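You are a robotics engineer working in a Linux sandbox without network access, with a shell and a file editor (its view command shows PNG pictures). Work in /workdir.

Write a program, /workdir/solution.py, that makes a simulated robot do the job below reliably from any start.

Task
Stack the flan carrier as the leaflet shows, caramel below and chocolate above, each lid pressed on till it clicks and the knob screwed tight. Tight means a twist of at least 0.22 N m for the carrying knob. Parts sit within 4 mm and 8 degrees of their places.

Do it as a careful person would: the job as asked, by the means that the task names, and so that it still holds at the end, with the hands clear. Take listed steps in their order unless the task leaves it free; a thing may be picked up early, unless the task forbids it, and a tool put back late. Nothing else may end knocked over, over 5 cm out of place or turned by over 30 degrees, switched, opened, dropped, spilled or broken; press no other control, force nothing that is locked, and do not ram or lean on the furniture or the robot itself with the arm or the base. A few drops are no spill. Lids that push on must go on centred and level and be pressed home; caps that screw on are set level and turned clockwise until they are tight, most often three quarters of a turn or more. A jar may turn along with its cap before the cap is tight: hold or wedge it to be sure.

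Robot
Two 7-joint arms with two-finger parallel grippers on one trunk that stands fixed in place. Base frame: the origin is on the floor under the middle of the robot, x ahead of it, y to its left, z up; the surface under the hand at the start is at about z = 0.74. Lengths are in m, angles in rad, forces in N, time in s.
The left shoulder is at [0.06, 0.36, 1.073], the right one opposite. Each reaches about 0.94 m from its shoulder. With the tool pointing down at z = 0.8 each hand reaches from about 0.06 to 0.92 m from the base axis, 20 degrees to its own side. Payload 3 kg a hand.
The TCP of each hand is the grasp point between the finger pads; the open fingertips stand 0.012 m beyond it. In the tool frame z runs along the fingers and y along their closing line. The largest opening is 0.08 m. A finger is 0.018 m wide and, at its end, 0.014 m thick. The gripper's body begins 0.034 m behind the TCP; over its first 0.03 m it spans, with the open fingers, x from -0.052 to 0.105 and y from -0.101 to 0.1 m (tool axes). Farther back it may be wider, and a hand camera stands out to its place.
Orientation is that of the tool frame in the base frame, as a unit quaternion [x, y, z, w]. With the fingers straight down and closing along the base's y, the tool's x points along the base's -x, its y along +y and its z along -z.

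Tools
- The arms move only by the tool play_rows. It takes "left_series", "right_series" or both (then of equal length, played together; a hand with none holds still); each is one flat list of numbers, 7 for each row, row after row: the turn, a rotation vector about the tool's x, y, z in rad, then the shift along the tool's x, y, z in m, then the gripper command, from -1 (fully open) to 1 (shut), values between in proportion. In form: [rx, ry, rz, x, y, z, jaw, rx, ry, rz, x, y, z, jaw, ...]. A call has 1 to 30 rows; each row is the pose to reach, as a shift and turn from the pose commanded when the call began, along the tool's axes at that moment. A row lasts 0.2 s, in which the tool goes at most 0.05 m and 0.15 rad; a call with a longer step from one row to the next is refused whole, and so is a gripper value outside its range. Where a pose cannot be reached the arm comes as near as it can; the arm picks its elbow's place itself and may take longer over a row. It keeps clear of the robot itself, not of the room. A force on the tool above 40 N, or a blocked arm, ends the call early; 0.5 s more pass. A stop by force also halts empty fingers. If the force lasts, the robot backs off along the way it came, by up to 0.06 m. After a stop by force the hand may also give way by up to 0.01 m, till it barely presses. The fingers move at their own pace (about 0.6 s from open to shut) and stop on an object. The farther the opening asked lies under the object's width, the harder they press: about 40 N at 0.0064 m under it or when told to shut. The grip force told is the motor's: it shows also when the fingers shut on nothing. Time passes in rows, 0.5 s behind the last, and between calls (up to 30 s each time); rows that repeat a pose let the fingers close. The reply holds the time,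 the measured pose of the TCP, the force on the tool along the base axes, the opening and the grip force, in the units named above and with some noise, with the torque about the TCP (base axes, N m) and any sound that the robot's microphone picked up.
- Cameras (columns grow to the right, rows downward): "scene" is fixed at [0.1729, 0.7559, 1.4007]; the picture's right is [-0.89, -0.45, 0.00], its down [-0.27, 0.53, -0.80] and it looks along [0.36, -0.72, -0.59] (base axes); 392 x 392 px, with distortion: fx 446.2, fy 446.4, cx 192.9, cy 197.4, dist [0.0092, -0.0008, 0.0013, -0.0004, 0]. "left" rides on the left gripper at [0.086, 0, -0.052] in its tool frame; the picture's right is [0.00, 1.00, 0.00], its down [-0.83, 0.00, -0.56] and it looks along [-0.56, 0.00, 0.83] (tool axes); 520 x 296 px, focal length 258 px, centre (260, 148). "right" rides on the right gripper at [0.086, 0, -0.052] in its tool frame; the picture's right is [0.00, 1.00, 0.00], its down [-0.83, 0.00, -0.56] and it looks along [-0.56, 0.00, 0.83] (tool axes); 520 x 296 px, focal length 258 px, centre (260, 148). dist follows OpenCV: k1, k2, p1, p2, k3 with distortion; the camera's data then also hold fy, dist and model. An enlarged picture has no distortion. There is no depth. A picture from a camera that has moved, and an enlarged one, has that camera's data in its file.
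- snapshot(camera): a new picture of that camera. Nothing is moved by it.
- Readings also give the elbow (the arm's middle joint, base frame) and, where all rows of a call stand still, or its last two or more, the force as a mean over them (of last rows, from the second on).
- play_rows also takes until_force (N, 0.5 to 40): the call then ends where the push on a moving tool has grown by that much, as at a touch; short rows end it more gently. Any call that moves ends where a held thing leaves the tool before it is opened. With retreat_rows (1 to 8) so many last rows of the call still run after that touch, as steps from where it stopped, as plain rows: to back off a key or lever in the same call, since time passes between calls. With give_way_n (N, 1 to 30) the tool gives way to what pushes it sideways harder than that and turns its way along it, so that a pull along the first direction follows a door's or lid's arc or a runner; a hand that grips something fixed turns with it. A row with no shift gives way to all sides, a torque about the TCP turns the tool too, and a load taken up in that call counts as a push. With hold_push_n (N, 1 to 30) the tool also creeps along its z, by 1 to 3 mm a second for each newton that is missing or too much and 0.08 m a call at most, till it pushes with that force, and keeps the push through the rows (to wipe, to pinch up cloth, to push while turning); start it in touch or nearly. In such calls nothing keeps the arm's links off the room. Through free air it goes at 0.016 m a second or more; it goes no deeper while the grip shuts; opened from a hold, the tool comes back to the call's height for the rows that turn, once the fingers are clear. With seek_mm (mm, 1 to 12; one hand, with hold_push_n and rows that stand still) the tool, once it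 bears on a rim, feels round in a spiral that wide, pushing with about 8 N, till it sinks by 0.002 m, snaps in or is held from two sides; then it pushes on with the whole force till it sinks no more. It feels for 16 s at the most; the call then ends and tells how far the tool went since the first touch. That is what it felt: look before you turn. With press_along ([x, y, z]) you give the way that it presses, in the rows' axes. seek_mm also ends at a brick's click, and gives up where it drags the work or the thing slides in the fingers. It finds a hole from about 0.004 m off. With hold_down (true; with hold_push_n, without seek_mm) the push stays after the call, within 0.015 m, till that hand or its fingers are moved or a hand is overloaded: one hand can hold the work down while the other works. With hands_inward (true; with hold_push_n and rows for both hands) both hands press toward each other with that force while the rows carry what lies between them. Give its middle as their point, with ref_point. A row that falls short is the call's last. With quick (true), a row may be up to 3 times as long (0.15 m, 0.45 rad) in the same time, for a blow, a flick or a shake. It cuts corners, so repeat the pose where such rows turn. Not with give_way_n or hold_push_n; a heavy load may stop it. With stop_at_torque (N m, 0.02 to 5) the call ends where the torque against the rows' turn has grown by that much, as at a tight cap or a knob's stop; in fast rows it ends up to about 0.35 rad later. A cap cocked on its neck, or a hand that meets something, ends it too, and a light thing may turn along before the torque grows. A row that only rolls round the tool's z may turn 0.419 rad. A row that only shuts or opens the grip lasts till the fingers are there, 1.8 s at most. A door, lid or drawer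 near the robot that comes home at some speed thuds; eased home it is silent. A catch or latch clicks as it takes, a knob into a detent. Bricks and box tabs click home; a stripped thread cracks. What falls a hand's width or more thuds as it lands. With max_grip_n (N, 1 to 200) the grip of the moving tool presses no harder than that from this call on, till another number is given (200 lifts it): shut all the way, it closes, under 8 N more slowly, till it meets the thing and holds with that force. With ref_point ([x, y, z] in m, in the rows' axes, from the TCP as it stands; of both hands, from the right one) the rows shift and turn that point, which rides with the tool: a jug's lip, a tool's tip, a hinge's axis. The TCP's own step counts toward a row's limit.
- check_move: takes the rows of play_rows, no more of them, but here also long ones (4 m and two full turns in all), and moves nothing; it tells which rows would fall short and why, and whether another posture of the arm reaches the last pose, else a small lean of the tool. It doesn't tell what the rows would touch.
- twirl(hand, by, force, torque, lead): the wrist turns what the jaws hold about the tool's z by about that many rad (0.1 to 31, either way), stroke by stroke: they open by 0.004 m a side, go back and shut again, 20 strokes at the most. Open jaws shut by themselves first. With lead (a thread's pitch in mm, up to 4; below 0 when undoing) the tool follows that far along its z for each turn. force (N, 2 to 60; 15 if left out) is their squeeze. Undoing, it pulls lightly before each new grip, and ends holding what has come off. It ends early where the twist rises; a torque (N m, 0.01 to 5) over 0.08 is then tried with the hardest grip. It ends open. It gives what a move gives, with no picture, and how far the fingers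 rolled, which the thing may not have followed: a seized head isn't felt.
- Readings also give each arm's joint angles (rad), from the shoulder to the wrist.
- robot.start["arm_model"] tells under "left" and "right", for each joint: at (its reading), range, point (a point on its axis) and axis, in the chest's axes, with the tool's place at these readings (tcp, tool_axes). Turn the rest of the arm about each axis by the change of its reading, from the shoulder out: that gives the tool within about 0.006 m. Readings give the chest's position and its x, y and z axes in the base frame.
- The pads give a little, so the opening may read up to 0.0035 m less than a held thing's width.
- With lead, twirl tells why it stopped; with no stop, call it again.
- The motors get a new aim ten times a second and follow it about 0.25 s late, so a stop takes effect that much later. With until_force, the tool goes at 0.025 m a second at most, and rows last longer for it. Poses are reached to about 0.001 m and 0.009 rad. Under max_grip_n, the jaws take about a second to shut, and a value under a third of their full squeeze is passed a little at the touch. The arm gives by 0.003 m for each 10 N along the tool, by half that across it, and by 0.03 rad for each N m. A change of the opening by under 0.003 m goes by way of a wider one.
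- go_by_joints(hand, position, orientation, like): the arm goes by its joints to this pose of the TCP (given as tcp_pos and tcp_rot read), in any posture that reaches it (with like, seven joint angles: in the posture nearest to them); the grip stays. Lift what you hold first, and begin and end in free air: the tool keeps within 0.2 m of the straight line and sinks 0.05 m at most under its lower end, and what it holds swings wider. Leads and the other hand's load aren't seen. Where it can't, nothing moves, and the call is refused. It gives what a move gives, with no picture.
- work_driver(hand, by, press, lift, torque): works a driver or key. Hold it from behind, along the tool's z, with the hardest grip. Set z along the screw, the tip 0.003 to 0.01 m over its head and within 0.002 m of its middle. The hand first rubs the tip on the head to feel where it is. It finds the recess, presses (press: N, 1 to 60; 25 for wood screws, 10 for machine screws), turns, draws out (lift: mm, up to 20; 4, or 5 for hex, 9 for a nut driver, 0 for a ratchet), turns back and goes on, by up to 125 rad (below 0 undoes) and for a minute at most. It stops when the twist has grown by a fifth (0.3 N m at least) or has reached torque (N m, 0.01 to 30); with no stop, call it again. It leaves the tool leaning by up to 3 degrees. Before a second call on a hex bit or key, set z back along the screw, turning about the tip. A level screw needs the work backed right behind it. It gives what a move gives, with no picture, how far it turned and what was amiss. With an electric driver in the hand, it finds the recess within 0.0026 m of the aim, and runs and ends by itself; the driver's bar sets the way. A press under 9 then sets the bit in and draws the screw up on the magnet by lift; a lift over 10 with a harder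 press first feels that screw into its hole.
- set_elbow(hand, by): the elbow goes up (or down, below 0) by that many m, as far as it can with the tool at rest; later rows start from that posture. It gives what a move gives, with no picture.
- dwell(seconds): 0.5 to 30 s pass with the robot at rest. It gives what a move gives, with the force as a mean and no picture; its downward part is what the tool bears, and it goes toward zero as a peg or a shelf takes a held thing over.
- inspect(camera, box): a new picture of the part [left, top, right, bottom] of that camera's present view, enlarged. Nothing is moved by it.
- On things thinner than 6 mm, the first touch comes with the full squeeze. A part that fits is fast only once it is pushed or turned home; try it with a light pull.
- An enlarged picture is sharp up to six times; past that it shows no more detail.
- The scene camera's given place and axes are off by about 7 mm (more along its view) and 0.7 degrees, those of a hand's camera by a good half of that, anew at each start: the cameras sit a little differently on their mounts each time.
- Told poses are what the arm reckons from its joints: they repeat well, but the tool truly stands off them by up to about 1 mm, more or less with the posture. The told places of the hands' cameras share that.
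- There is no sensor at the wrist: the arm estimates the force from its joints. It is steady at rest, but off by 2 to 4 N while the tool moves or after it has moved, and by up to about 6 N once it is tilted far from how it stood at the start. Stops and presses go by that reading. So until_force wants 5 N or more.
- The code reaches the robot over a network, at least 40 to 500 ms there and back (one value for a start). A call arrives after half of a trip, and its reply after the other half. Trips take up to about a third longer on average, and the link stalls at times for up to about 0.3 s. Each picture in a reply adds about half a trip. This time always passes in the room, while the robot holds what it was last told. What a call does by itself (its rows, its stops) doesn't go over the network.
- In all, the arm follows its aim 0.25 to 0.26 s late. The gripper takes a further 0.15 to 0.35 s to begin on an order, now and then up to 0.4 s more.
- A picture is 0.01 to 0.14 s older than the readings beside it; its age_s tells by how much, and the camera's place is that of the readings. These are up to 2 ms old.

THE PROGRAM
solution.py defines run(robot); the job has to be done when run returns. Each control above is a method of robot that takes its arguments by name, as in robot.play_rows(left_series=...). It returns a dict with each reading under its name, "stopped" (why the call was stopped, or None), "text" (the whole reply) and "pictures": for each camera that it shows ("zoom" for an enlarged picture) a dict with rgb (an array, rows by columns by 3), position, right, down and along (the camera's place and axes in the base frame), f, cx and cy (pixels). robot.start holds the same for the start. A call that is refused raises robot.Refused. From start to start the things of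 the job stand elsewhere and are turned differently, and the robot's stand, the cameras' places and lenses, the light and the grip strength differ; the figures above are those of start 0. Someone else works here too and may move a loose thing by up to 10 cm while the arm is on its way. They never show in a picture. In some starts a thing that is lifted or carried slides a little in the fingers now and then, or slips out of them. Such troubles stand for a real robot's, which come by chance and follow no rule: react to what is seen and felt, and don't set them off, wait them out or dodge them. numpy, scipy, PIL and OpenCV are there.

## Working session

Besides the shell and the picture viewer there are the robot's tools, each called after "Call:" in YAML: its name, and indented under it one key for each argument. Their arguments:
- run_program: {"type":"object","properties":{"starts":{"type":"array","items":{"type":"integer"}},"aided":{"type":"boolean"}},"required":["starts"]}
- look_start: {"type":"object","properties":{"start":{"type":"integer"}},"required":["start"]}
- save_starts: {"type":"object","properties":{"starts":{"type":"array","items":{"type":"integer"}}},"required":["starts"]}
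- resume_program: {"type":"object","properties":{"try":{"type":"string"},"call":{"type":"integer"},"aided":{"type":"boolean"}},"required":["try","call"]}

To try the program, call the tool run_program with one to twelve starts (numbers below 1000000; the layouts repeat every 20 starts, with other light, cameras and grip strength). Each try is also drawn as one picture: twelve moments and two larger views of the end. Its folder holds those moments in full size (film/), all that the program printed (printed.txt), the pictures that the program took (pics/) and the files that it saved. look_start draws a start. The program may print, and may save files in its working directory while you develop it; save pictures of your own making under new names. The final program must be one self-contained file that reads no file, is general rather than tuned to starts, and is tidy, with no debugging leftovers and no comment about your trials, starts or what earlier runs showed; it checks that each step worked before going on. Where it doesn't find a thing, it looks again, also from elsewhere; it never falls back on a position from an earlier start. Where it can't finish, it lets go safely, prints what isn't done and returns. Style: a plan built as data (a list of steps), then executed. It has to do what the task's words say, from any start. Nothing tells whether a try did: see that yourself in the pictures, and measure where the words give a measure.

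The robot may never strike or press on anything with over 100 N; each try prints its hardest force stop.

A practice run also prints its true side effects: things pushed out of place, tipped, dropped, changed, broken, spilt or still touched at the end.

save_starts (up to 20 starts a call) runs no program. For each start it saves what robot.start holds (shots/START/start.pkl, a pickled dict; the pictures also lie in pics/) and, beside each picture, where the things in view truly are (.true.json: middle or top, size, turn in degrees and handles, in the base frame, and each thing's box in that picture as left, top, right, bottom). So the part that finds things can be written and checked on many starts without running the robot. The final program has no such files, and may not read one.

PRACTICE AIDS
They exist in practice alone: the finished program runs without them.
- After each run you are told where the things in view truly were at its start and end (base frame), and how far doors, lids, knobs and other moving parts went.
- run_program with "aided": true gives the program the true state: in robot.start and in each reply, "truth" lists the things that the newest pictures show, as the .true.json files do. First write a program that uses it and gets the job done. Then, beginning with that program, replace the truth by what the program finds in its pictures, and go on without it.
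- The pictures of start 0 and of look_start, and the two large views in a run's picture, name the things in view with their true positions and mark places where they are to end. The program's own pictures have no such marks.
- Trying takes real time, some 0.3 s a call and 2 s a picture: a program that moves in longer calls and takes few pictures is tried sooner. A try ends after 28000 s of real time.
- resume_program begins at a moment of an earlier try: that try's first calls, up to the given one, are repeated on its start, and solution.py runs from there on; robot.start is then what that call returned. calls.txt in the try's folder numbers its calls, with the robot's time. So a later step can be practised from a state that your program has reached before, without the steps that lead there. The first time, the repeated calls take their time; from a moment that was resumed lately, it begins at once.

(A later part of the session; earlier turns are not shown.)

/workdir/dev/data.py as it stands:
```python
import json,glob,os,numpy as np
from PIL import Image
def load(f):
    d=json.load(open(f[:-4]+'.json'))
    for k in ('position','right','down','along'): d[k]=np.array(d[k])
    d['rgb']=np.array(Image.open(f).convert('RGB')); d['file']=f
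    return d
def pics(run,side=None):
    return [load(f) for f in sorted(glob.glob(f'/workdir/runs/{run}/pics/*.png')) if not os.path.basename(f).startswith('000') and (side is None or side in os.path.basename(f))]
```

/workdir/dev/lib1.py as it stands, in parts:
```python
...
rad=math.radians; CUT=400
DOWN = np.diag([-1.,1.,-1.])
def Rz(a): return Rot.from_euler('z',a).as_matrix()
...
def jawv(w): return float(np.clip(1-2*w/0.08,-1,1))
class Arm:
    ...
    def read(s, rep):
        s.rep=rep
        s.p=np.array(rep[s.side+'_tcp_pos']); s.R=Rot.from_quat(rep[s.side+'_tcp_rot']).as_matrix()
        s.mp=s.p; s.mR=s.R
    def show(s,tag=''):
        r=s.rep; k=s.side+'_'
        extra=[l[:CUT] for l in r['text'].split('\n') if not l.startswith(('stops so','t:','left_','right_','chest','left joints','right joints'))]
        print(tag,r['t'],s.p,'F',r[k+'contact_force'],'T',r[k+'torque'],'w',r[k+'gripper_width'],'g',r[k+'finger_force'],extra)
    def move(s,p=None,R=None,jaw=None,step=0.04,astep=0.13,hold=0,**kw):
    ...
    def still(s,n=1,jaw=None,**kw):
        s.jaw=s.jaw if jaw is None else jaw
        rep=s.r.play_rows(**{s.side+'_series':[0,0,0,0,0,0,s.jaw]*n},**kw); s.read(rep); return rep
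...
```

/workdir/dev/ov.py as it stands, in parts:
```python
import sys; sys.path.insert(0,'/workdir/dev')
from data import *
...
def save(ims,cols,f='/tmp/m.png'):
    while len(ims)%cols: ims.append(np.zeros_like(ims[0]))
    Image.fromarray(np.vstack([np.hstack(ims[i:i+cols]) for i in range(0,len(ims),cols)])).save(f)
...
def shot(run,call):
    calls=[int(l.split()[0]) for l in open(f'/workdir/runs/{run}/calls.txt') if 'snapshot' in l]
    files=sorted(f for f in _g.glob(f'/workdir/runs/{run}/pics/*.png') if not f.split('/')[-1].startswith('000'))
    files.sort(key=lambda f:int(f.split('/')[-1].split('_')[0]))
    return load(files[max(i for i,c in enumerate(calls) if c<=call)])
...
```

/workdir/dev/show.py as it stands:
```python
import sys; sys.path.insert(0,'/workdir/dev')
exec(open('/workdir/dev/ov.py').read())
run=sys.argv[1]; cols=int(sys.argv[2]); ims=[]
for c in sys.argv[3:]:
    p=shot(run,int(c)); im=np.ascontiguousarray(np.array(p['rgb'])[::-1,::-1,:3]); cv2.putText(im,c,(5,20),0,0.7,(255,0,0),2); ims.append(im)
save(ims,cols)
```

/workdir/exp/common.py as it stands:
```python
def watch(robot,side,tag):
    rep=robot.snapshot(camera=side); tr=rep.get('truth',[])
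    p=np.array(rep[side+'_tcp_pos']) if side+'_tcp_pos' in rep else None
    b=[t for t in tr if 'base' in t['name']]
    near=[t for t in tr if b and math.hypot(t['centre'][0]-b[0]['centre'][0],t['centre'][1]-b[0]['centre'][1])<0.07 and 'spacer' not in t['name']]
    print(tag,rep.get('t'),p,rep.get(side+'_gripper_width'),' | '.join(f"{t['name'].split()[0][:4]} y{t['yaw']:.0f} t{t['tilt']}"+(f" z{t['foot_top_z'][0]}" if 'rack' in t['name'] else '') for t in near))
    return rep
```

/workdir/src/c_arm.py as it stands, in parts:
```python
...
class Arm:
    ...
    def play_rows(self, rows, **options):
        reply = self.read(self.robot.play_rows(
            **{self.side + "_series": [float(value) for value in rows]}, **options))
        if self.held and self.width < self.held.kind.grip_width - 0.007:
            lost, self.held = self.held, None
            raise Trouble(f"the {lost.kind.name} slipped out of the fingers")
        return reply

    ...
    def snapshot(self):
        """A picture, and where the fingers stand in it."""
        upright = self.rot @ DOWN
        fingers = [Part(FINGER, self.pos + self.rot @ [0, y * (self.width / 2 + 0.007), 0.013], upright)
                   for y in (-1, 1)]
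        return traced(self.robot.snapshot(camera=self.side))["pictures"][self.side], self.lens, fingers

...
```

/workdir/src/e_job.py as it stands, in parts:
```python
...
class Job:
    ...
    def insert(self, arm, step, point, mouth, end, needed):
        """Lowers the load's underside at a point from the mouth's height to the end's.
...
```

```bash
cd /workdir
cat > exp/e2.py <<'E'
def yaws(robot,side):
    tr=robot.snapshot(camera=side).get('truth',[])
    return ' '.join(f"{t['name'].split()[-1][:4]}{t['yaw']:.0f}" for t in tr if t['name'].split()[-1] in('base','knob','rack','washer'))
def run(robot):
    S='right'; a=Arm(robot,S); a.show('start'); print(yaws(robot,S))
    def ang(): return round(math.atan2(-a.R[0,1],a.R[1,1]),3)
    def roll(by,jaw):
        a.read(robot.play_rows(**{S+'_series':[0,0,by/2,0,0,0,jaw]+[0,0,by,0,0,0,jaw]*3})); t1=a.rep[S+'_torque'][2]
        h=[l for l in a.rep['text'].split('\n') if l.startswith(('heard','stopped'))]
        a.read(robot.dwell(seconds=1)); return f"{ang()}:{t1:.2f}/{a.rep[S+'_torque'][2]:.2f}{h or ''}"
    o=jawv(0.05); a.still(2,jaw=o)
    print('free cw ',[roll(0.04,o) for i in range(4)])
    print('free ccw',[roll(-0.04,o) for i in range(4)])
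    print('free cw ',[roll(0.04,o) for i in range(2)])
    a.still(3,jaw=1); a.show('shut')
    for k in range(4): print('grip cw',[roll(0.035,1) for i in range(3)],yaws(robot,S),a.p)
    a.still(2,jaw=o); print(yaws(robot,S))
    for tq in (0.3,0.4,0.5,0.7):
        a.read(robot.twirl(hand=S,by=0.4,force=40,torque=tq,lead=1.25)); a.show(f'twirl {tq}'); print(yaws(robot,S))
    a.still(3,jaw=1)
    for k in range(3): print('grip ccw',[roll(-0.035,1) for i in range(3)],yaws(robot,S),a.p)
    a.still(2,jaw=o); a.move(a.p+[0,0,0.06]); print(yaws(robot,S))
E
cat dev/lib1.py exp/common.py exp/e2.py > solution.py
```

```text
(no output)
```

Call:
resume_program:
  try: "018_start4"
  call: 542
  aided: true

```text
start 4: the program ran to its end; ended at 1353 s after 86 calls; force stops 0; side effects: none; picture: runs/020_start4/film.png
truly, at the start (base frame, m): flan carrier base middle [0.703, 0.031, 0.808], turned -103.0 degrees; short spacer middle [0.443, -0.018, 0.75], turned 88.0 degrees; cup rack middle [0.492, 0.3, 0.751], turned 119.0 degrees; caramel flan cup middle [0.402, 0.059, 0.76], turned -124.0 degrees; caramel flan cup middle [0.661, 0.203, 0.76], turned -84.0 degrees; caramel flan cup middle [0.543, 0.025, 0.76], turned -98.0 degrees; long spacer middle [0.55, -0.056, 0.76], turned -139.0 degrees; cup rack middle [0.727, 0.338, 0.751], turned -1.0 degrees; chocolate flan cup middle [0.542, 0.147, 0.76], turned 136.0 degrees; chocolate flan cup middle [0.52, -0.297, 0.76], turned -42.0 degrees; chocolate flan cup middle [0.746, 0.171, 0.76], turned -92.0 degrees; thick washer middle [0.443, -0.212, 0.744], turned -158.0 degrees; flan lid middle [0.735, -0.243, 0.751], turned -178.0 degrees; flan lid middle [0.473, -0.124, 0.751], turned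 -112.0 degrees; flan lid middle [0.568, -0.137, 0.751], turned -105.0 degrees; flan lid middle [0.435, -0.314, 0.751], turned -94.0 degrees
truly, at the end (base frame, m): flan carrier base middle [0.703, 0.031, 0.808], turned -103.0 degrees; cup rack middle [0.709, 0.041, 0.779], turned 150.0 degrees; caramel flan cup middle [0.726, 0.072, 0.772], turned 81.0 degrees; caramel flan cup middle [0.656, 0.031, 0.772], turned -116.0 degrees; caramel flan cup middle [0.727, -0.011, 0.772], turned -114.0 degrees; long spacer middle [0.702, 0.031, 0.81], turned 153.0 degrees; cup rack middle [0.69, 0.029, 0.841], turned -84.0 degrees; chocolate flan cup middle [0.722, 0.074, 0.834], turned -112.0 degrees; chocolate flan cup middle [0.73, -0.008, 0.834], turned -69.0 degrees; chocolate flan cup middle [0.654, 0.025, 0.834], turned 7.0 degrees; thick washer middle [0.702, 0.031, 0.856], turned 119.0 degrees; flan lid middle [0.726, 0.072, 0.797], turned 39.0 degrees; flan lid middle [0.656, 0.031, 0.797], turned -175.0 degrees; flan lid middle [0.727, -0.011, 0.797], turned 99.0 degrees; flan lid middle [0.722, 0.074, 0.859], turned -36.0 degrees; flan lid middle [0.73, -0.008, 0.859], turned 20.0 degrees
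start 1208.5 [0.7029 0.0305 0.9076] F [2.7, -0.7, 1.2] T [0.09, 0.25, -0.08] w 0.0564 g 0.1 ['fingers rolled: 4.992', 'strokes: 4', 'stopped: the twist at the wrist rose to the torque asked for']
base-103 rack150 rack-84 wash119
free cw  ['0.79:-0.17/-0.10', '0.752:-0.09/-0.06', '0.713:-0.06/-0.06', '0.671:-0.04/-0.06']
free ccw ['0.709:-0.25/-0.27', '0.749:-0.01/-0.03', '0.786:-0.10/-0.05', '0.832:-0.13/-0.17']
free cw  ['0.79:-0.05/0.03', '0.749:-0.02/-0.06']
shut 1242.4 [0.7031 0.0307 0.9078] F [-0.3, 0.6, 1.1] T [-0.09, 0.0, -0.05] w 0.0364 g 26.2 []
grip cw ['0.721:0.19/0.05', '0.688:0.21/0.06', '0.654:0.12/0.01'] base-103 rack150 rack-84 wash119 [0.7032 0.0306 0.9078]
grip cw ['0.62:0.21/0.08', '0.58:0.33/0.20', '0.549:0.46/0.08'] base-103 rack150 rack-84 wash119 [0.7032 0.0306 0.9078]
grip cw ['0.518:0.34/0.22', '0.481:0.38/0.37', '0.443:0.37/0.07'] base-103 rack149 rack-85 wash118 [0.7032 0.0307 0.9078]
grip cw ['0.409:0.29/0.21', '0.374:0.16/0.26', '0.337:0.28/0.00'] base-104 rack149 rack-85 wash118 [0.7031 0.0305 0.9079]
base-104 rack149 rack-85 wash118
twirl 0.3 1294.2 [0.7033 0.0306 0.9081] F [0.0, 2.1, 0.0] T [-0.24, 0.0, -0.19] w 0.0564 g 0.1 ['fingers rolled: 0.017', 'strokes: 2', 'stopped: the twist at the wrist rose to the torque asked for']
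base-104 rack149 rack-85 wash118
twirl 0.4 1306.8 [0.7035 0.0308 0.9086] F [0.2, -0.9, 0.6] T [0.09, -0.09, -0.11] w 0.0554 g 0.1 ['fingers rolled: 0.017', 'strokes: 2', 'stopped: the twist at the wrist rose to the torque asked for']
base-104 rack149 rack-85 wash118
twirl 0.5 1314.0 [0.7036 0.0304 0.9085] F [2.4, 1.4, 2.3] T [-0.12, 0.1, -0.19] w 0.0551 g 0.0 ['fingers rolled: 0.401', 'strokes: 1']
base-104 rack149 rack-85 wash118
twirl 0.7 1320.3 [0.7033 0.0309 0.9081] F [2.2, -1.1, 0.1] T [0.03, 0.1, -0.09] w 0.0554 g 0.1 ['fingers rolled: 0.401', 'strokes: 1']
base-104 rack149 rack-85 wash118
grip ccw ['-0.483:-0.34/-0.18', '-0.448:-0.33/-0.22', '-0.411:-0.48/-0.34'] base-103 rack150 rack-85 wash118 [0.7035 0.0303 0.9082]
grip ccw ['-0.374:-0.43/-0.22', '-0.34:-0.43/-0.23', '-0.307:-0.67/-0.48'] base-103 rack150 rack-84 wash119 [0.703  0.0304 0.9082]
grip ccw ['-0.271:-0.48/-0.42', '-0.237:-0.36/-0.28', '-0.198:-0.37/-0.19'] base-103 rack150 rack-84 wash119 [0.703  0.0305 0.9082]
base-103 rack150 rack-84 wash119
```

```bash
cd /workdir
grep -E "^\[(29[5-9]|30[0-9]|31[0-4]) " runs/018_start17/log.txt | cut -c1-150
cat > exp/e3.py <<'E'
def run(robot):
    S='right'; a=Arm(robot,S)
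    def j(t): print(t,a.p,np.round(a.rep[S+'_joint angles'],2).tolist(),a.rep[S+'_elbow'],'L',np.round(a.rep['left_joint angles'],2).tolist(),[l[:200] for l in a.rep['text'].split('\n') if 'reach' in l or 'elbow ' in l])
    j('start')
    a.move(np.r_[a.p[:2],1.05]); j('up')
    a.read(robot.set_elbow(hand=S,by=0.1)); j('elbow+')
    q=Rot.from_matrix(a.R).as_quat().tolist(); t=a.rep['t']
    az=math.atan2(a.p[1]+0.36,a.p[0]-0.06); like=[az,0.2,0,1.9,0,1.05,a.rep[S+'_joint angles'][6]]
    try: a.read(robot.go_by_joints(hand=S,position=a.p.tolist(),orientation=q,like=like)); j('joints'); print(a.rep['t']-t)
    except robot.Refused as e: print('refused',e)
    for p,y in (((0.57,0.09,0.95),30),((0.57,0.15,0.95),30),((0.42,-0.52,1.12),0),((0.40,-0.2,0.95),-60),((0.6,0.1,0.95),60),((0.42,-0.52,1.12),0),((0.40,-0.2,0.95),100),((0.6,0.1,0.95),-30),((0.42,-0.52,1.12),0)):
        a.move(p,Rz(rad(y))@DOWN); j('mv')
E
cat dev/lib1.py exp/common.py exp/e3.py > solution.py
```

```text
[296 545 805] held chocolate cup@0.5731,-0.1406 s0.83 T(-0.9,0.4,0.0) d(-0.2,-0.5,0.0) [-0.3, -0.3, 36.9] 0.0532
[298 549 812] load chocolate cup@0.6630,0.1710,0.8984 s0.82 T(0.0,-1.0,0.4) d(0.7,-0.8,0.0) 0.0532 free chocolate cup@0.6606,0.1694,0.9006 s1.00 T(-2.
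[298 549 812] tier 1 rack@0.6402,0.1285,0.8300 s0.82 y9.3 T(0.4,-1.6,5.0)y-80.0tilt3 d(0.1,-0.1,0.0) dy7.0
[298 549 812] base base@0.6408,0.1274 s0.63 T(0.8,-2.6,0.0) d(0.6,-1.2,0.0)
[300 554 820] settled [0.1, 0.0, -0.2]
[301 558 829] insert (0, 0) [0.0, 0.1, 4.3] [1.4, 0.6, -0.1]
[301 558 829] swing -7.779453603417403
[305 562 839] confirm chocolate cup@0.6633,0.1702,0.8140 s1.00 T(0.3,-0.8,0.0) d(-0.4,0.6,0.0) cover 0.70
[305 562 839] == red lid 0
[305 562 839] grip right red lid@0.6584,-0.1740 s17.32 yaw 17 tilt 0 room 0.021
[308 570 849] hover red lid@0.6573,-0.1742 s0.97 d(-1.1,-0.2,0.0) cover 1.00
[310 576 855] level red lid@0.6568,-0.1742 s0.85 d(-0.5,0.0,0.0)
[313 579 858] held red lid@0.6568,-0.1753 s0.98 d(0.0,-1.1,0.0) [0.4, -0.7, 23.4] 0.0145
[314 582 863]    ! right [0.6095, 0.0524, 0.939] ['right hand out of reach, approached as far as the arm can: row 12 (row 12: joint 1 at its end (1 is
```

Call:
resume_program:
  try: "018_start17"
  call: 314

```text
start 17: the program ran to its end; ended at 613 s after 12 calls; force stops 0; side effects: fl lid5 is still touched; picture: runs/021_start17/film.png
truly, at the start (base frame, m): flan carrier base middle [0.64, 0.13, 0.808], turned -90.0 degrees; short spacer middle [0.683, -0.054, 0.75], turned -117.0 degrees; cup rack middle [0.506, 0.419, 0.751], turned -102.0 degrees; caramel flan cup middle [0.457, 0.25, 0.76], turned 119.0 degrees; caramel flan cup middle [0.46, 0.119, 0.76], turned -63.0 degrees; caramel flan cup middle [0.679, 0.287, 0.76], turned 49.0 degrees; long spacer middle [0.533, 0.052, 0.76], turned 108.0 degrees; cup rack middle [0.737, 0.424, 0.751], turned -92.0 degrees; chocolate flan cup middle [0.572, 0.276, 0.76], turned 74.0 degrees; chocolate flan cup middle [0.616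, 0.004, 0.76], turned -99.0 degrees; chocolate flan cup middle [0.763, 0.203, 0.76], turned -170.0 degrees; thick washer middle [0.412, -0.208, 0.744], turned 18.0 degrees; flan lid middle [0.763, -0.083, 0.751], turned -77.0 degrees; flan lid middle [0.462, 0.01, 0.751], turned -86.0 degrees; flan lid middle [0.77, 0.02, 0.751], turned -88.0 degrees; flan lid middle [0.878, -0.138, 0.751], turned 17.0 degrees
truly, at the end (base frame, m): flan carrier base middle [0.64, 0.13, 0.808], turned -90.0 degrees; cup rack middle [0.629, 0.129, 0.779], turned -89.0 degrees; caramel flan cup middle [0.663, 0.171, 0.772], turned 151.0 degrees; long spacer middle [0.641, 0.13, 0.81], turned 70.0 degrees; cup rack middle [0.629, 0.129, 0.841], turned -87.0 degrees; chocolate flan cup middle [0.666, 0.088, 0.834], turned -2.0 degrees; chocolate flan cup middle [0.663, 0.171, 0.834], turned -26.0 degrees; chocolate flan cup middle [0.593, 0.128, 0.834], turned -51.0 degrees; thick washer middle [0.412, -0.208, 0.744], turned 18.0 degrees; flan lid middle [0.593, 0.129, 0.797], turned -75.0 degrees; flan lid middle [0.663, 0.171, 0.797], turned -68.0 degrees; flan lid middle [0.665, 0.088, 0.797], turned -100.0 degrees; flan lid middle [0.878, -0.138, 0.751], turned 17.0 degrees; flan lid middle [0.772, -0.187, 0.751], turned -67.0 degrees; flan lid middle [0.42, -0.52, 1.106], turned 79.0 degrees; carrying knob middle [0.487, -0.088, 0.767], turned 31.0 degrees
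0.939 ] [2.86, -1.36, -1.6, 1.53, -1.35, 1.55, 0.67] [0.38, -0.3679, 1.137] L [-0.05, -0.54, -0.32, 2.45, -0.18, 1.22, -0.26] ['right hand out of reach, approached as far as the arm can: row 12 (row 12: joint 1 at its end (1 is at the shoulder); short by 0.038 m and 0.052 rad)']
up [0.6103 0.0512 0.9644] [2.86, -1.36, -1.55, 1.51, -1.36, 1.6, 0.67] [0.3792, -0.367, 1.1411] L [-0.05, -0.54, -0.32, 2.45, -0.18, 1.22, -0.26] ['right hand out of reach, approached as far as the arm can: row 1 (row 1: joint 1 at its end (1 is at the shoulder); short by 0.012 m and 0.0 rad)']
elbow+ [0.6103 0.0511 0.9643] [2.86, -1.29, -1.61, 1.52, -1.29, 1.55, 0.66] [0.3749, -0.3659, 1.1581] L [-0.05, -0.54, -0.32, 2.45, -0.18, 1.22, -0.26] ['right hand out of reach, approached as far as the arm can: row 1']
refused it found no way there; nothing moved
mv [0.6081 0.0527 0.9628] [2.86, -1.29, -1.61, 1.52, -1.29, 1.55, 0.67] [0.3748, -0.3661, 1.157] L [-0.05, -0.54, -0.32, 2.45, -0.18, 1.22, -0.26] ['right hand out of reach, approached as far as the arm can: row 1 (row 1: joint 1 at its end (1 is at the shoulder); short by 0.026 m and 0.017 rad)']
mv [0.6081 0.0527 0.9628] [2.86, -1.29, -1.61, 1.52, -1.29, 1.55, 0.67] [0.3748, -0.3661, 1.157] L [-0.05, -0.54, -0.32, 2.45, -0.18, 1.22, -0.26] ['right hand out of reach, approached as far as the arm can: row 1 (row 1: joint 1 at its end (1 is at the shoulder); short by 0.035 m and 0.017 rad)']
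mv [ 0.4178 -0.5197  1.1196] [1.14, -1.41, -0.95, 2.35, -1.0, 1.87, 0.49] [-0.005, -0.6649, 1.171] L [-0.05, -0.54, -0.32, 2.45, -0.18, 1.22, -0.26] []
mv [ 0.3999 -0.2001  0.9506] [1.51, -0.69, -1.14, 2.71, -0.8, 0.93, 2.08] [0.1248, -0.538, 1.3391] L [-0.05, -0.54, -0.32, 2.45, -0.18, 1.22, -0.26] []
mv [0.5991 0.1007 0.95  ] [0.95, 0.64, -0.31, 1.48, 0.21, 1.05, -0.45] [0.2279, -0.1699, 1.279] L [-0.05, -0.54, -0.32, 2.45, -0.18, 1.22, -0.26] []
mv [ 0.4243 -0.52    1.1172] [0.44, -0.68, -0.71, 2.43, -0.44, 1.29, -0.04] [-0.053, -0.472, 1.3579] L [-0.05, -0.54, -0.32, 2.45, -0.18, 1.22, -0.26] []
mv [ 0.4    -0.1993  0.9502] [1.2, -0.44, -0.81, 2.74, -0.46, 0.77, -0.96] [0.0849, -0.4588, 1.3832] L [-0.05, -0.54, -0.32, 2.45, -0.18, 1.22, -0.26] []
mv [0.5983 0.1007 0.9493] [1.27, 0.76, -0.74, 1.48, 0.54, 1.12, 0.94] [0.1911, -0.1268, 1.26] L [-0.05, -0.54, -0.32, 2.45, -0.18, 1.22, -0.26] []
mv [ 0.4178 -0.5203  1.1179] [0.81, -1.0, -0.93, 2.4, -0.74, 1.51, 0.24] [-0.0571, -0.5791, 1.286] L [-0.05, -0.54, -0.32, 2.45, -0.18, 1.22, -0.26] []
```

```bash
cd /workdir; cat > exp/e4.py <<'E'
def run(robot):
    for S,g in (('right',-1),('left',1)):
        a=Arm(robot,S)
        def j(t): print(t,a.rep['t'],a.p.round(2),np.round(a.rep[S+'_joint angles'],2).tolist(),round(a.rep[S+'_elbow'][2],2),[l[:90] for l in a.rep['text'].split('\n') if 'reach' in l])
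        park=(0.42,0.52*g,1.12); far=(0.52,0.56*g,1.12)
        seq=[(park,0),((0.66,0.17*g,0.95),17),((0.63,-0.13*g,0.95),30),(park,0),((0.40,0.2*g,0.95),60*g),((0.6,-0.1*g,0.95),-60*g),(park,0),((0.66,0.17*g,0.95),17),((0.63,-0.13*g,0.95),30),(park,0),'E',((0.66,0.17*g,0.95),17),((0.63,-0.13*g,0.95),30),(far,0),'E',((0.40,0.2*g,0.95),60*g),'E',((0.6,-0.1*g,0.95),-60*g),'E',(far,0)]
        if S=='left': seq=seq[:1]+seq[3:12]+seq[13:]
        for s in seq:
            if s=='E': a.read(robot.set_elbow(hand=S,by=0.3)); j('elbow')
            else: a.move(s[0],Rz(rad(s[1]))@DOWN); j('mv')
            if S=='right' and s==seq[0] and a.rep['t']<8:
                b=Arm(robot,'left'); b.move((0.42,0.52,1.12)); robot.start.update(b.rep)
E
cat dev/lib1.py exp/common.py exp/e4.py > solution.py
```

```text
(no output)
```

Call:
run_program:
  starts: [17]

```text
start 17: the program ran to its end; ended at 113 s after 38 calls; force stops 0; side effects: none; picture: runs/022_start17/film.png
truly, at the start (base frame, m): flan carrier base middle [0.64, 0.13, 0.808], turned -90.0 degrees; short spacer middle [0.683, -0.054, 0.75], turned -117.0 degrees; cup rack middle [0.506, 0.419, 0.751], turned -102.0 degrees; caramel flan cup middle [0.457, 0.25, 0.76], turned 119.0 degrees; caramel flan cup middle [0.46, 0.119, 0.76], turned -63.0 degrees; caramel flan cup middle [0.679, 0.287, 0.76], turned 49.0 degrees; long spacer middle [0.533, 0.052, 0.76], turned 108.0 degrees; cup rack middle [0.737, 0.424, 0.751], turned -92.0 degrees; chocolate flan cup middle [0.572, 0.276, 0.76], turned 74.0 degrees; chocolate flan cup middle [0.616, 0.004, 0.76], turned -99.0 degrees; chocolate flan cup middle [0.763, 0.203, 0.76], turned -170.0 degrees; thick washer middle [0.412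, -0.208, 0.744], turned 18.0 degrees; flan lid middle [0.763, -0.083, 0.751], turned -77.0 degrees; flan lid middle [0.462, 0.01, 0.751], turned -86.0 degrees; flan lid middle [0.77, 0.02, 0.751], turned -88.0 degrees; flan lid middle [0.878, -0.138, 0.751], turned 17.0 degrees
truly, at the end (base frame, m): flan carrier base middle [0.64, 0.13, 0.808], turned -90.0 degrees; short spacer middle [0.683, -0.054, 0.75], turned -117.0 degrees; cup rack middle [0.506, 0.419, 0.751], turned -102.0 degrees; caramel flan cup middle [0.457, 0.25, 0.76], turned 119.0 degrees; caramel flan cup middle [0.46, 0.119, 0.76], turned -63.0 degrees; caramel flan cup middle [0.679, 0.287, 0.76], turned 49.0 degrees; long spacer middle [0.533, 0.052, 0.76], turned 108.0 degrees; cup rack middle [0.737, 0.424, 0.751], turned -92.0 degrees; chocolate flan cup middle [0.572, 0.276, 0.76], turned 74.0 degrees; chocolate flan cup middle [0.616, 0.004, 0.76], turned -99.0 degrees; chocolate flan cup middle [0.763, 0.203, 0.76], turned -170.0 degrees; thick washer middle [0.412, -0.208, 0.744], turned 18.0 degrees; flan lid middle [0.763, -0.083, 0.751], turned -77.0 degrees; flan lid middle [0.462, 0.01, 0.751], turned -86.0 degrees; flan lid middle [0.77, 0.02, 0.751], turned -88.0 degrees; flan lid middle [0.878, -0.138, 0.751], turned 17.0 degrees
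.38, 0.29, 1.89, -0.14, 0.88, 0.1] 1.34 []
mv 44.7 [0.63 0.13 0.95] [0.48, 0.81, 0.35, 1.22, -0.27, 1.16, 0.31] 1.24 []
mv 49.6 [ 0.52 -0.56  1.12] [-0.27, -0.18, -0.13, 2.14, -0.02, 1.17, -0.39] 1.4 []
elbow 50.5 [ 0.52 -0.56  1.12] [-0.27, -0.18, -0.13, 2.14, -0.02, 1.17, -0.39] 1.4 ['right hand out of reach, approached as far as the arm can: row 1']
mv 53.4 [ 0.4  -0.2   0.95] [-0.1, -0.38, 0.58, 2.76, 0.32, 0.73, 1.26] 1.39 []
elbow 54.6 [ 0.4  -0.2   0.95] [0.16, -0.34, 0.3, 2.76, 0.16, 0.71, 1.37] 1.4 ['right hand out of reach, approached as far as the arm can: row 1']
mv 59.4 [0.6  0.1  0.95] [0.35, 0.66, 0.46, 1.49, -0.31, 1.06, -0.17] 1.28 []
elbow 60.5 [0.6  0.1  0.95] [0.46, 0.63, 0.31, 1.5, -0.2, 1.04, -0.23] 1.28 ['right hand out of reach, approached as far as the arm can: row 1']
mv 65.4 [ 0.52 -0.56  1.12] [-0.2, -0.17, -0.2, 2.13, -0.04, 1.18, -0.38] 1.4 []
mv 66.2 [0.42 0.52 1.12] [-0.16, -0.52, -0.23, 2.45, -0.12, 1.21, -0.31] 1.39 []
mv 66.9 [0.42 0.52 1.12] [-0.16, -0.52, -0.23, 2.45, -0.12, 1.21, -0.31] 1.39 []
mv 69.5 [0.4  0.2  0.95] [-0.04, -0.36, 0.52, 2.76, 0.26, 0.72, 1.3] 1.39 []
mv 73.5 [ 0.6  -0.1   0.95] [0.23, 0.71, 0.63, 1.48, -0.44, 1.09, -0.11] 1.27 []
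mv 77.5 [0.42 0.52 1.12] [-0.61, -0.52, 0.16, 2.46, 0.09, 1.2, -0.5] 1.39 []
mv 81.2 [0.66 0.17 0.95] [-0.23, 0.45, 0.59, 1.87, -0.31, 0.91, 0.81] 1.33 []
mv 83.6 [ 0.63 -0.13  0.95] [0.38, 0.84, 0.51, 1.22, -0.4, 1.19, 1.42] 1.23 []
mv 88.5 [0.42 0.52 1.12] [-0.44, -0.51, 0.03, 2.45, 0.01, 1.19, -0.42] 1.39 []
elbow 89.4 [0.42 0.52 1.12] [-0.44, -0.51, 0.03, 2.45, 0.01, 1.19, -0.42] 1.39 ['left hand out of reach, approached as far as the arm can: row 1']
mv 93.2 [0.66 0.17 0.95] [-0.11, 0.4, 0.45, 1.89, -0.22, 0.9, 0.74] 1.33 []
mv 96.9 [0.52 0.56 1.12] [-0.52, -0.18, 0.11, 2.14, 0.02, 1.18, -0.42] 1.4 []
elbow 97.8 [0.52 0.56 1.12] [-0.52, -0.18, 0.11, 2.14, 0.02, 1.18, -0.42] 1.4 ['left hand out of reach, approached as far as the arm can: row 1']
mv 101.4 [0.4  0.2  0.95] [-0.32, -0.45, 0.82, 2.74, 0.48, 0.77, 1.14] 1.38 []
elbow 102.8 [0.4  0.2  0.95] [0.14, -0.34, 0.32, 2.76, 0.16, 0.71, 1.37] 1.4 ['left hand out of reach, approached as far as the arm can: row 1']
mv 107.0 [ 0.6  -0.1   0.95] [0.34, 0.67, 0.47, 1.49, -0.33, 1.06, -0.17] 1.27 []
elbow 108.0 [ 0.6  -0.1   0.95] [0.47, 0.63, 0.3, 1.5, -0.2, 1.04, -0.23] 1.28 ['left hand out of reach, approached as far as the arm can: row 1']
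mv 113.1 [0.52 0.56 1.12] [-0.19, -0.18, -0.21, 2.14, -0.04, 1.18, -0.38] 1.4 []
```

```bash
cd /workdir
for s in 1 17 4 2; do echo "-- $s"; grep -B1 -E "\] down" runs/018_start$s/log.txt | grep load | grep -v "yellow.*0\.07" | cut -c1-230; done; echo; grep -E "confirm chocolate" runs/018_start1/log.txt | cut -c1-160;  grep -E "^\[(28[0-9]|29[0-9]) " runs/018_start1/log.txt | sed -e 's/ free .*//' | cut -c1-160 | head -20; grep -h "confirm" runs/018_*/log.txt | awk '{for(i=1;i<=NF;i++) if($i ~ /^s[01]\./) s=substr($i,2); if (s<0.7 || $NF<0.7) print}' | cut -c1-150
```

```text
-- 1
[77 143 196] load rack@0.5689,0.1202,0.9021 s0.83 y-0.5 T(0.9,0.9,0.1)y30.0 d(0.9,2.1,0.0) dy0.0 0.0214 free rack@0.5689,0.1200,0.9017 s0.88 y-0.5 T(0.9,0.6,-0.3)y30.0 d(0.1,-0.2,-0.4) dy-0.0
[112 209 278] load caramel cup@0.5165,0.1212,0.8358 s0.83 T(-0.5,1.2,-0.2) d(-1.3,2.3,0.0) 0.0529 free caramel cup@0.5173,0.1203,0.8350 s0.83 T(0.3,0.3,-1.0) d(0.8,-0.9,-0.8)
-- 17
[86 152 217] load caramel cup@0.5916,0.1255,0.8376 s1.00 T(-2.4,-2.5,0.6) d(-0.1,-2.5,0.0) 0.0529 free caramel cup@0.5912,0.1252,0.8381 s1.00 T(-2.8,-2.8,1.1) d(-0.4,-0.2,0.5)
-- 4
[125 235 323] load caramel cup@0.7263,0.0752,0.8366 s0.95 T(-2.7,1.2,0.6) d(-0.4,2.4,0.0) 0.0533 free caramel cup@0.7292,0.0761,0.8346 s0.86 T(0.2,2.1,-1.4) d(2.9,0.9,-2.0)
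[174 331 460] load yellow lid@0.7272,-0.0080,0.8387 s0.98 T(1.2,0.0,-0.3)tilt1 d(0.7,2.9,0.0) 0.0148 free yellow lid@0.7260,-0.0074,0.8400 s0.96 T(0.0,0.6,1.0)tilt1 d(-1.2,0.6,1.3)
[302 597 851] load long spacer@0.7010,0.0346,0.9026 s0.85 T(2.0,0.6,-0.4)tilt1 d(-0.6,2.3,0.0) 0.0192 free long spacer@0.7040,0.0355,0.8986 s0.88 T(5.0,1.5,-4.4)tilt1 d(3.1,0.9,-4.0)
[463 912 1377] load red lid@0.7282,0.0741,0.9012 s0.85 T(-0.8,1.1,0.2) d(-0.3,2.5,0.0) 0.0148 free red lid@0.7273,0.0737,0.9023 s0.85 T(-1.7,0.7,1.3) d(-0.9,-0.4,1.1)
-- 2
[267 480 698] load chocolate cup@0.6669,0.2153,0.8983 s0.85 T(-2.1,-0.7,0.3) d(-2.3,-0.9,0.0) 0.0531 free chocolate cup@0.6662,0.2152,0.8987 s0.84 T(-2.8,-0.8,0.7) d(-0.7,-0.1,0.4)

[308 562 834] confirm chocolate cup@0.5196,0.1255,0.8140 s1.00 T(-1.4,1.5,4.0)tilt3 d(-1.2,0.2,0.0) cover 0.97
[331 598 901] confirm chocolate cup@0.5903,0.0779,0.8140 s1.00 T(-0.7,-0.1,3.0)tilt3 d(-0.1,-1.0,0.0) cover 0.97
[346 630 948] confirm chocolate cup@0.5991,0.1605,0.8140 s0.98 T(1.1,-1.5,0.0) d(1.2,1.0,0.0) cover 0.32
[348 633 951] confirm chocolate cup@0.5998,0.1606,0.8140 s1.00 T(1.8,-1.4,0.0) d(1.9,1.2,0.0) cover 0.33
[350 637 958] confirm chocolate cup@0.5992,0.1611,0.8140 s1.00 T(1.2,-0.9,0.0) d(1.2,1.7,0.0) cover 0.32
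[281 516 763] held rack@0.4933,0.4054 s0.76 y7.6 T(0.5,0.7,0.0)y-82.0 d(-0.2,1.1,0.0) dy0.1 [0.2, 0.8, 20.6] 0.0216
[283 520 769] load rack@0.5697,0.1196,0.9017 s0.79 y-4.1 T(0.7,0.5,0.7)y-94.0 d(-0.1,0.4,0.0) dy0.1 0.0216
[283 520 769] tier 0 rack@0.5705,0.1226,0.7680 s0.67 y-4.2 T(1.6,0.9,0.0)y-96.0 d(-0.0,2.6,0.0) dy0.2
[283 520 769] base base@0.5693,0.1216 s0.68 T(0.3,-0.4,0.0) d(-1.2,1.6,0.0)
[286 524 774] settled [-0.2, -0.1, 0.2]
[288 531 785] insert (0, 0) [0.4, 0.3, 0.2] [-1.6, 2.8, -0.6]
[289 531 786] tier 0 rack@0.5701,0.1220,0.7680 s0.71 y-5.1 T(1.2,0.3,0.0)y-96.0 d(0.8,0.4,0.0) dy-0.9
[289 531 786] base base@0.5689,0.1220 s0.84 T(-0.1,-0.0,0.0) d(-0.4,0.3,0.0)
[292 534 791] confirm rack@0.5689,0.1220,0.8311 s0.92 y-4.3 T(-0.1,0.8,1.1)y-94.0 d(0.0,0.0,1.1) dy0.0 cover 0.90
[292 534 791] == chocolate cup 0
[292 534 791] grip left chocolate cup@0.5432,0.2628 s8.71 T(1.2,0.8,0.0) yaw -71 tilt 0 room 0.029
[294 537 795] hover chocolate cup@0.5429,0.2632 s1.00 T(0.9,1.2,0.0) d(-0.3,0.3,0.0) cover 0.98
[296 543 804] level chocolate cup@0.5428,0.2645 s0.79 T(0.8,2.5,0.0) d(-0.1,1.3,0.0)
[299 546 809] held chocolate cup@0.5442,0.2647 s0.90 T(1.2,1.7,0.0) d(1.4,0.2,0.0) [-0.2, 1.9, 37.4] 0.0531
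[61 112 164] confirm short spacer@0.5674,0.1170,0.7471 s1.00 T(1.4,-2.0,-0.9) d(0.0,0.0,-0.9) cover 0.54
[158 296 410] confirm caramel cup@0.5896,0.0811,0.7520 s0.00 d(0.0,3.4,0.0) cover 0.19
[273 499 745] confirm long spacer@0.5705,0.1201,0.7905 s0.88 T(1.5,-0.9,0.5) d(0.0,0.0,0.5) cover 0.63
[346 630 948] confirm chocolate cup@0.5991,0.1605,0.8140 s0.98 T(1.1,-1.5,0.0) d(1.2,1.0,0.0) cover 0.32
[348 633 951] confirm chocolate cup@0.5998,0.1606,0.8140 s1.00 T(1.8,-1.4,0.0) d(1.9,1.2,0.0) cover 0.33
[350 637 958] confirm chocolate cup@0.5992,0.1611,0.8140 s1.00 T(1.2,-0.9,0.0) d(1.2,1.7,0.0) cover 0.32
[366 703 1004] confirm chocolate cup@0.6668,0.2690,0.8140 s1.00 T(-0.2,-1.0,0.0) d(0.0,-0.9,0.0) cover 0.44
[368 706 1008] confirm chocolate cup@0.6673,0.2692,0.8140 s1.00 T(0.3,-0.8,0.0) d(0.5,-0.7,0.0) cover 0.44
[419 799 1229] confirm red lid@0.6667,0.2699,0.8475 s0.98 T(0.7,-0.1,-0.5) d(-0.3,0.3,0.0) cover 0.67
[305 543 795] confirm red lid@0.5918,0.1883,0.8475 s1.00 T(-0.2,-1.7,-0.5) d(1.6,-0.6,0.0) cover 0.68
[352 629 925] confirm red lid@0.6698,0.2128,0.8475 s0.98 d(-0.9,-0.2,0.0) cover 0.60
[396 863 1430] confirm knob@0.6371,0.1794,0.8574 s0.45 d(0.0,0.0,-2.6) cover 0.83
[435 858 1289] confirm red lid@0.6572,0.0299,0.8475 s1.00 d(2.3,-2.6,0.0) cover 0.61
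[508 990 1497] confirm washer@0.7033,0.0313,0.8531 s0.86 T(1.3,0.3,1.1) d(0.0,0.0,1.1) cover 0.31
[510 993 1501] confirm washer@0.7033,0.0313,0.8523 s1.00 T(1.3,0.3,0.3) d(0.0,0.0,0.3) cover 0.69
```

```bash
cd /workdir; cat > dev/show2.py <<'E'
import sys; sys.path.insert(0,'/workdir/dev')
exec(open('/workdir/dev/ov.py').read())
cols=int(sys.argv[1]); ims=[]
for rc in sys.argv[2:]:
    run,c=rc.split(':'); p=shot(run,int(c)); im=np.ascontiguousarray(np.array(p['rgb'])[::-1,::-1,:3]); cv2.putText(im,rc,(5,20),0,0.6,(255,0,0),2); ims.append(im)
save(ims,cols)
E
python dev/show2.py 3 018_start1:346 018_start1:348 018_start14:308 018_start1:158 018_start2:352 018_start4:508 018_start2:396 018_start2:376 018_start2:361
```

```text
(no output)
```

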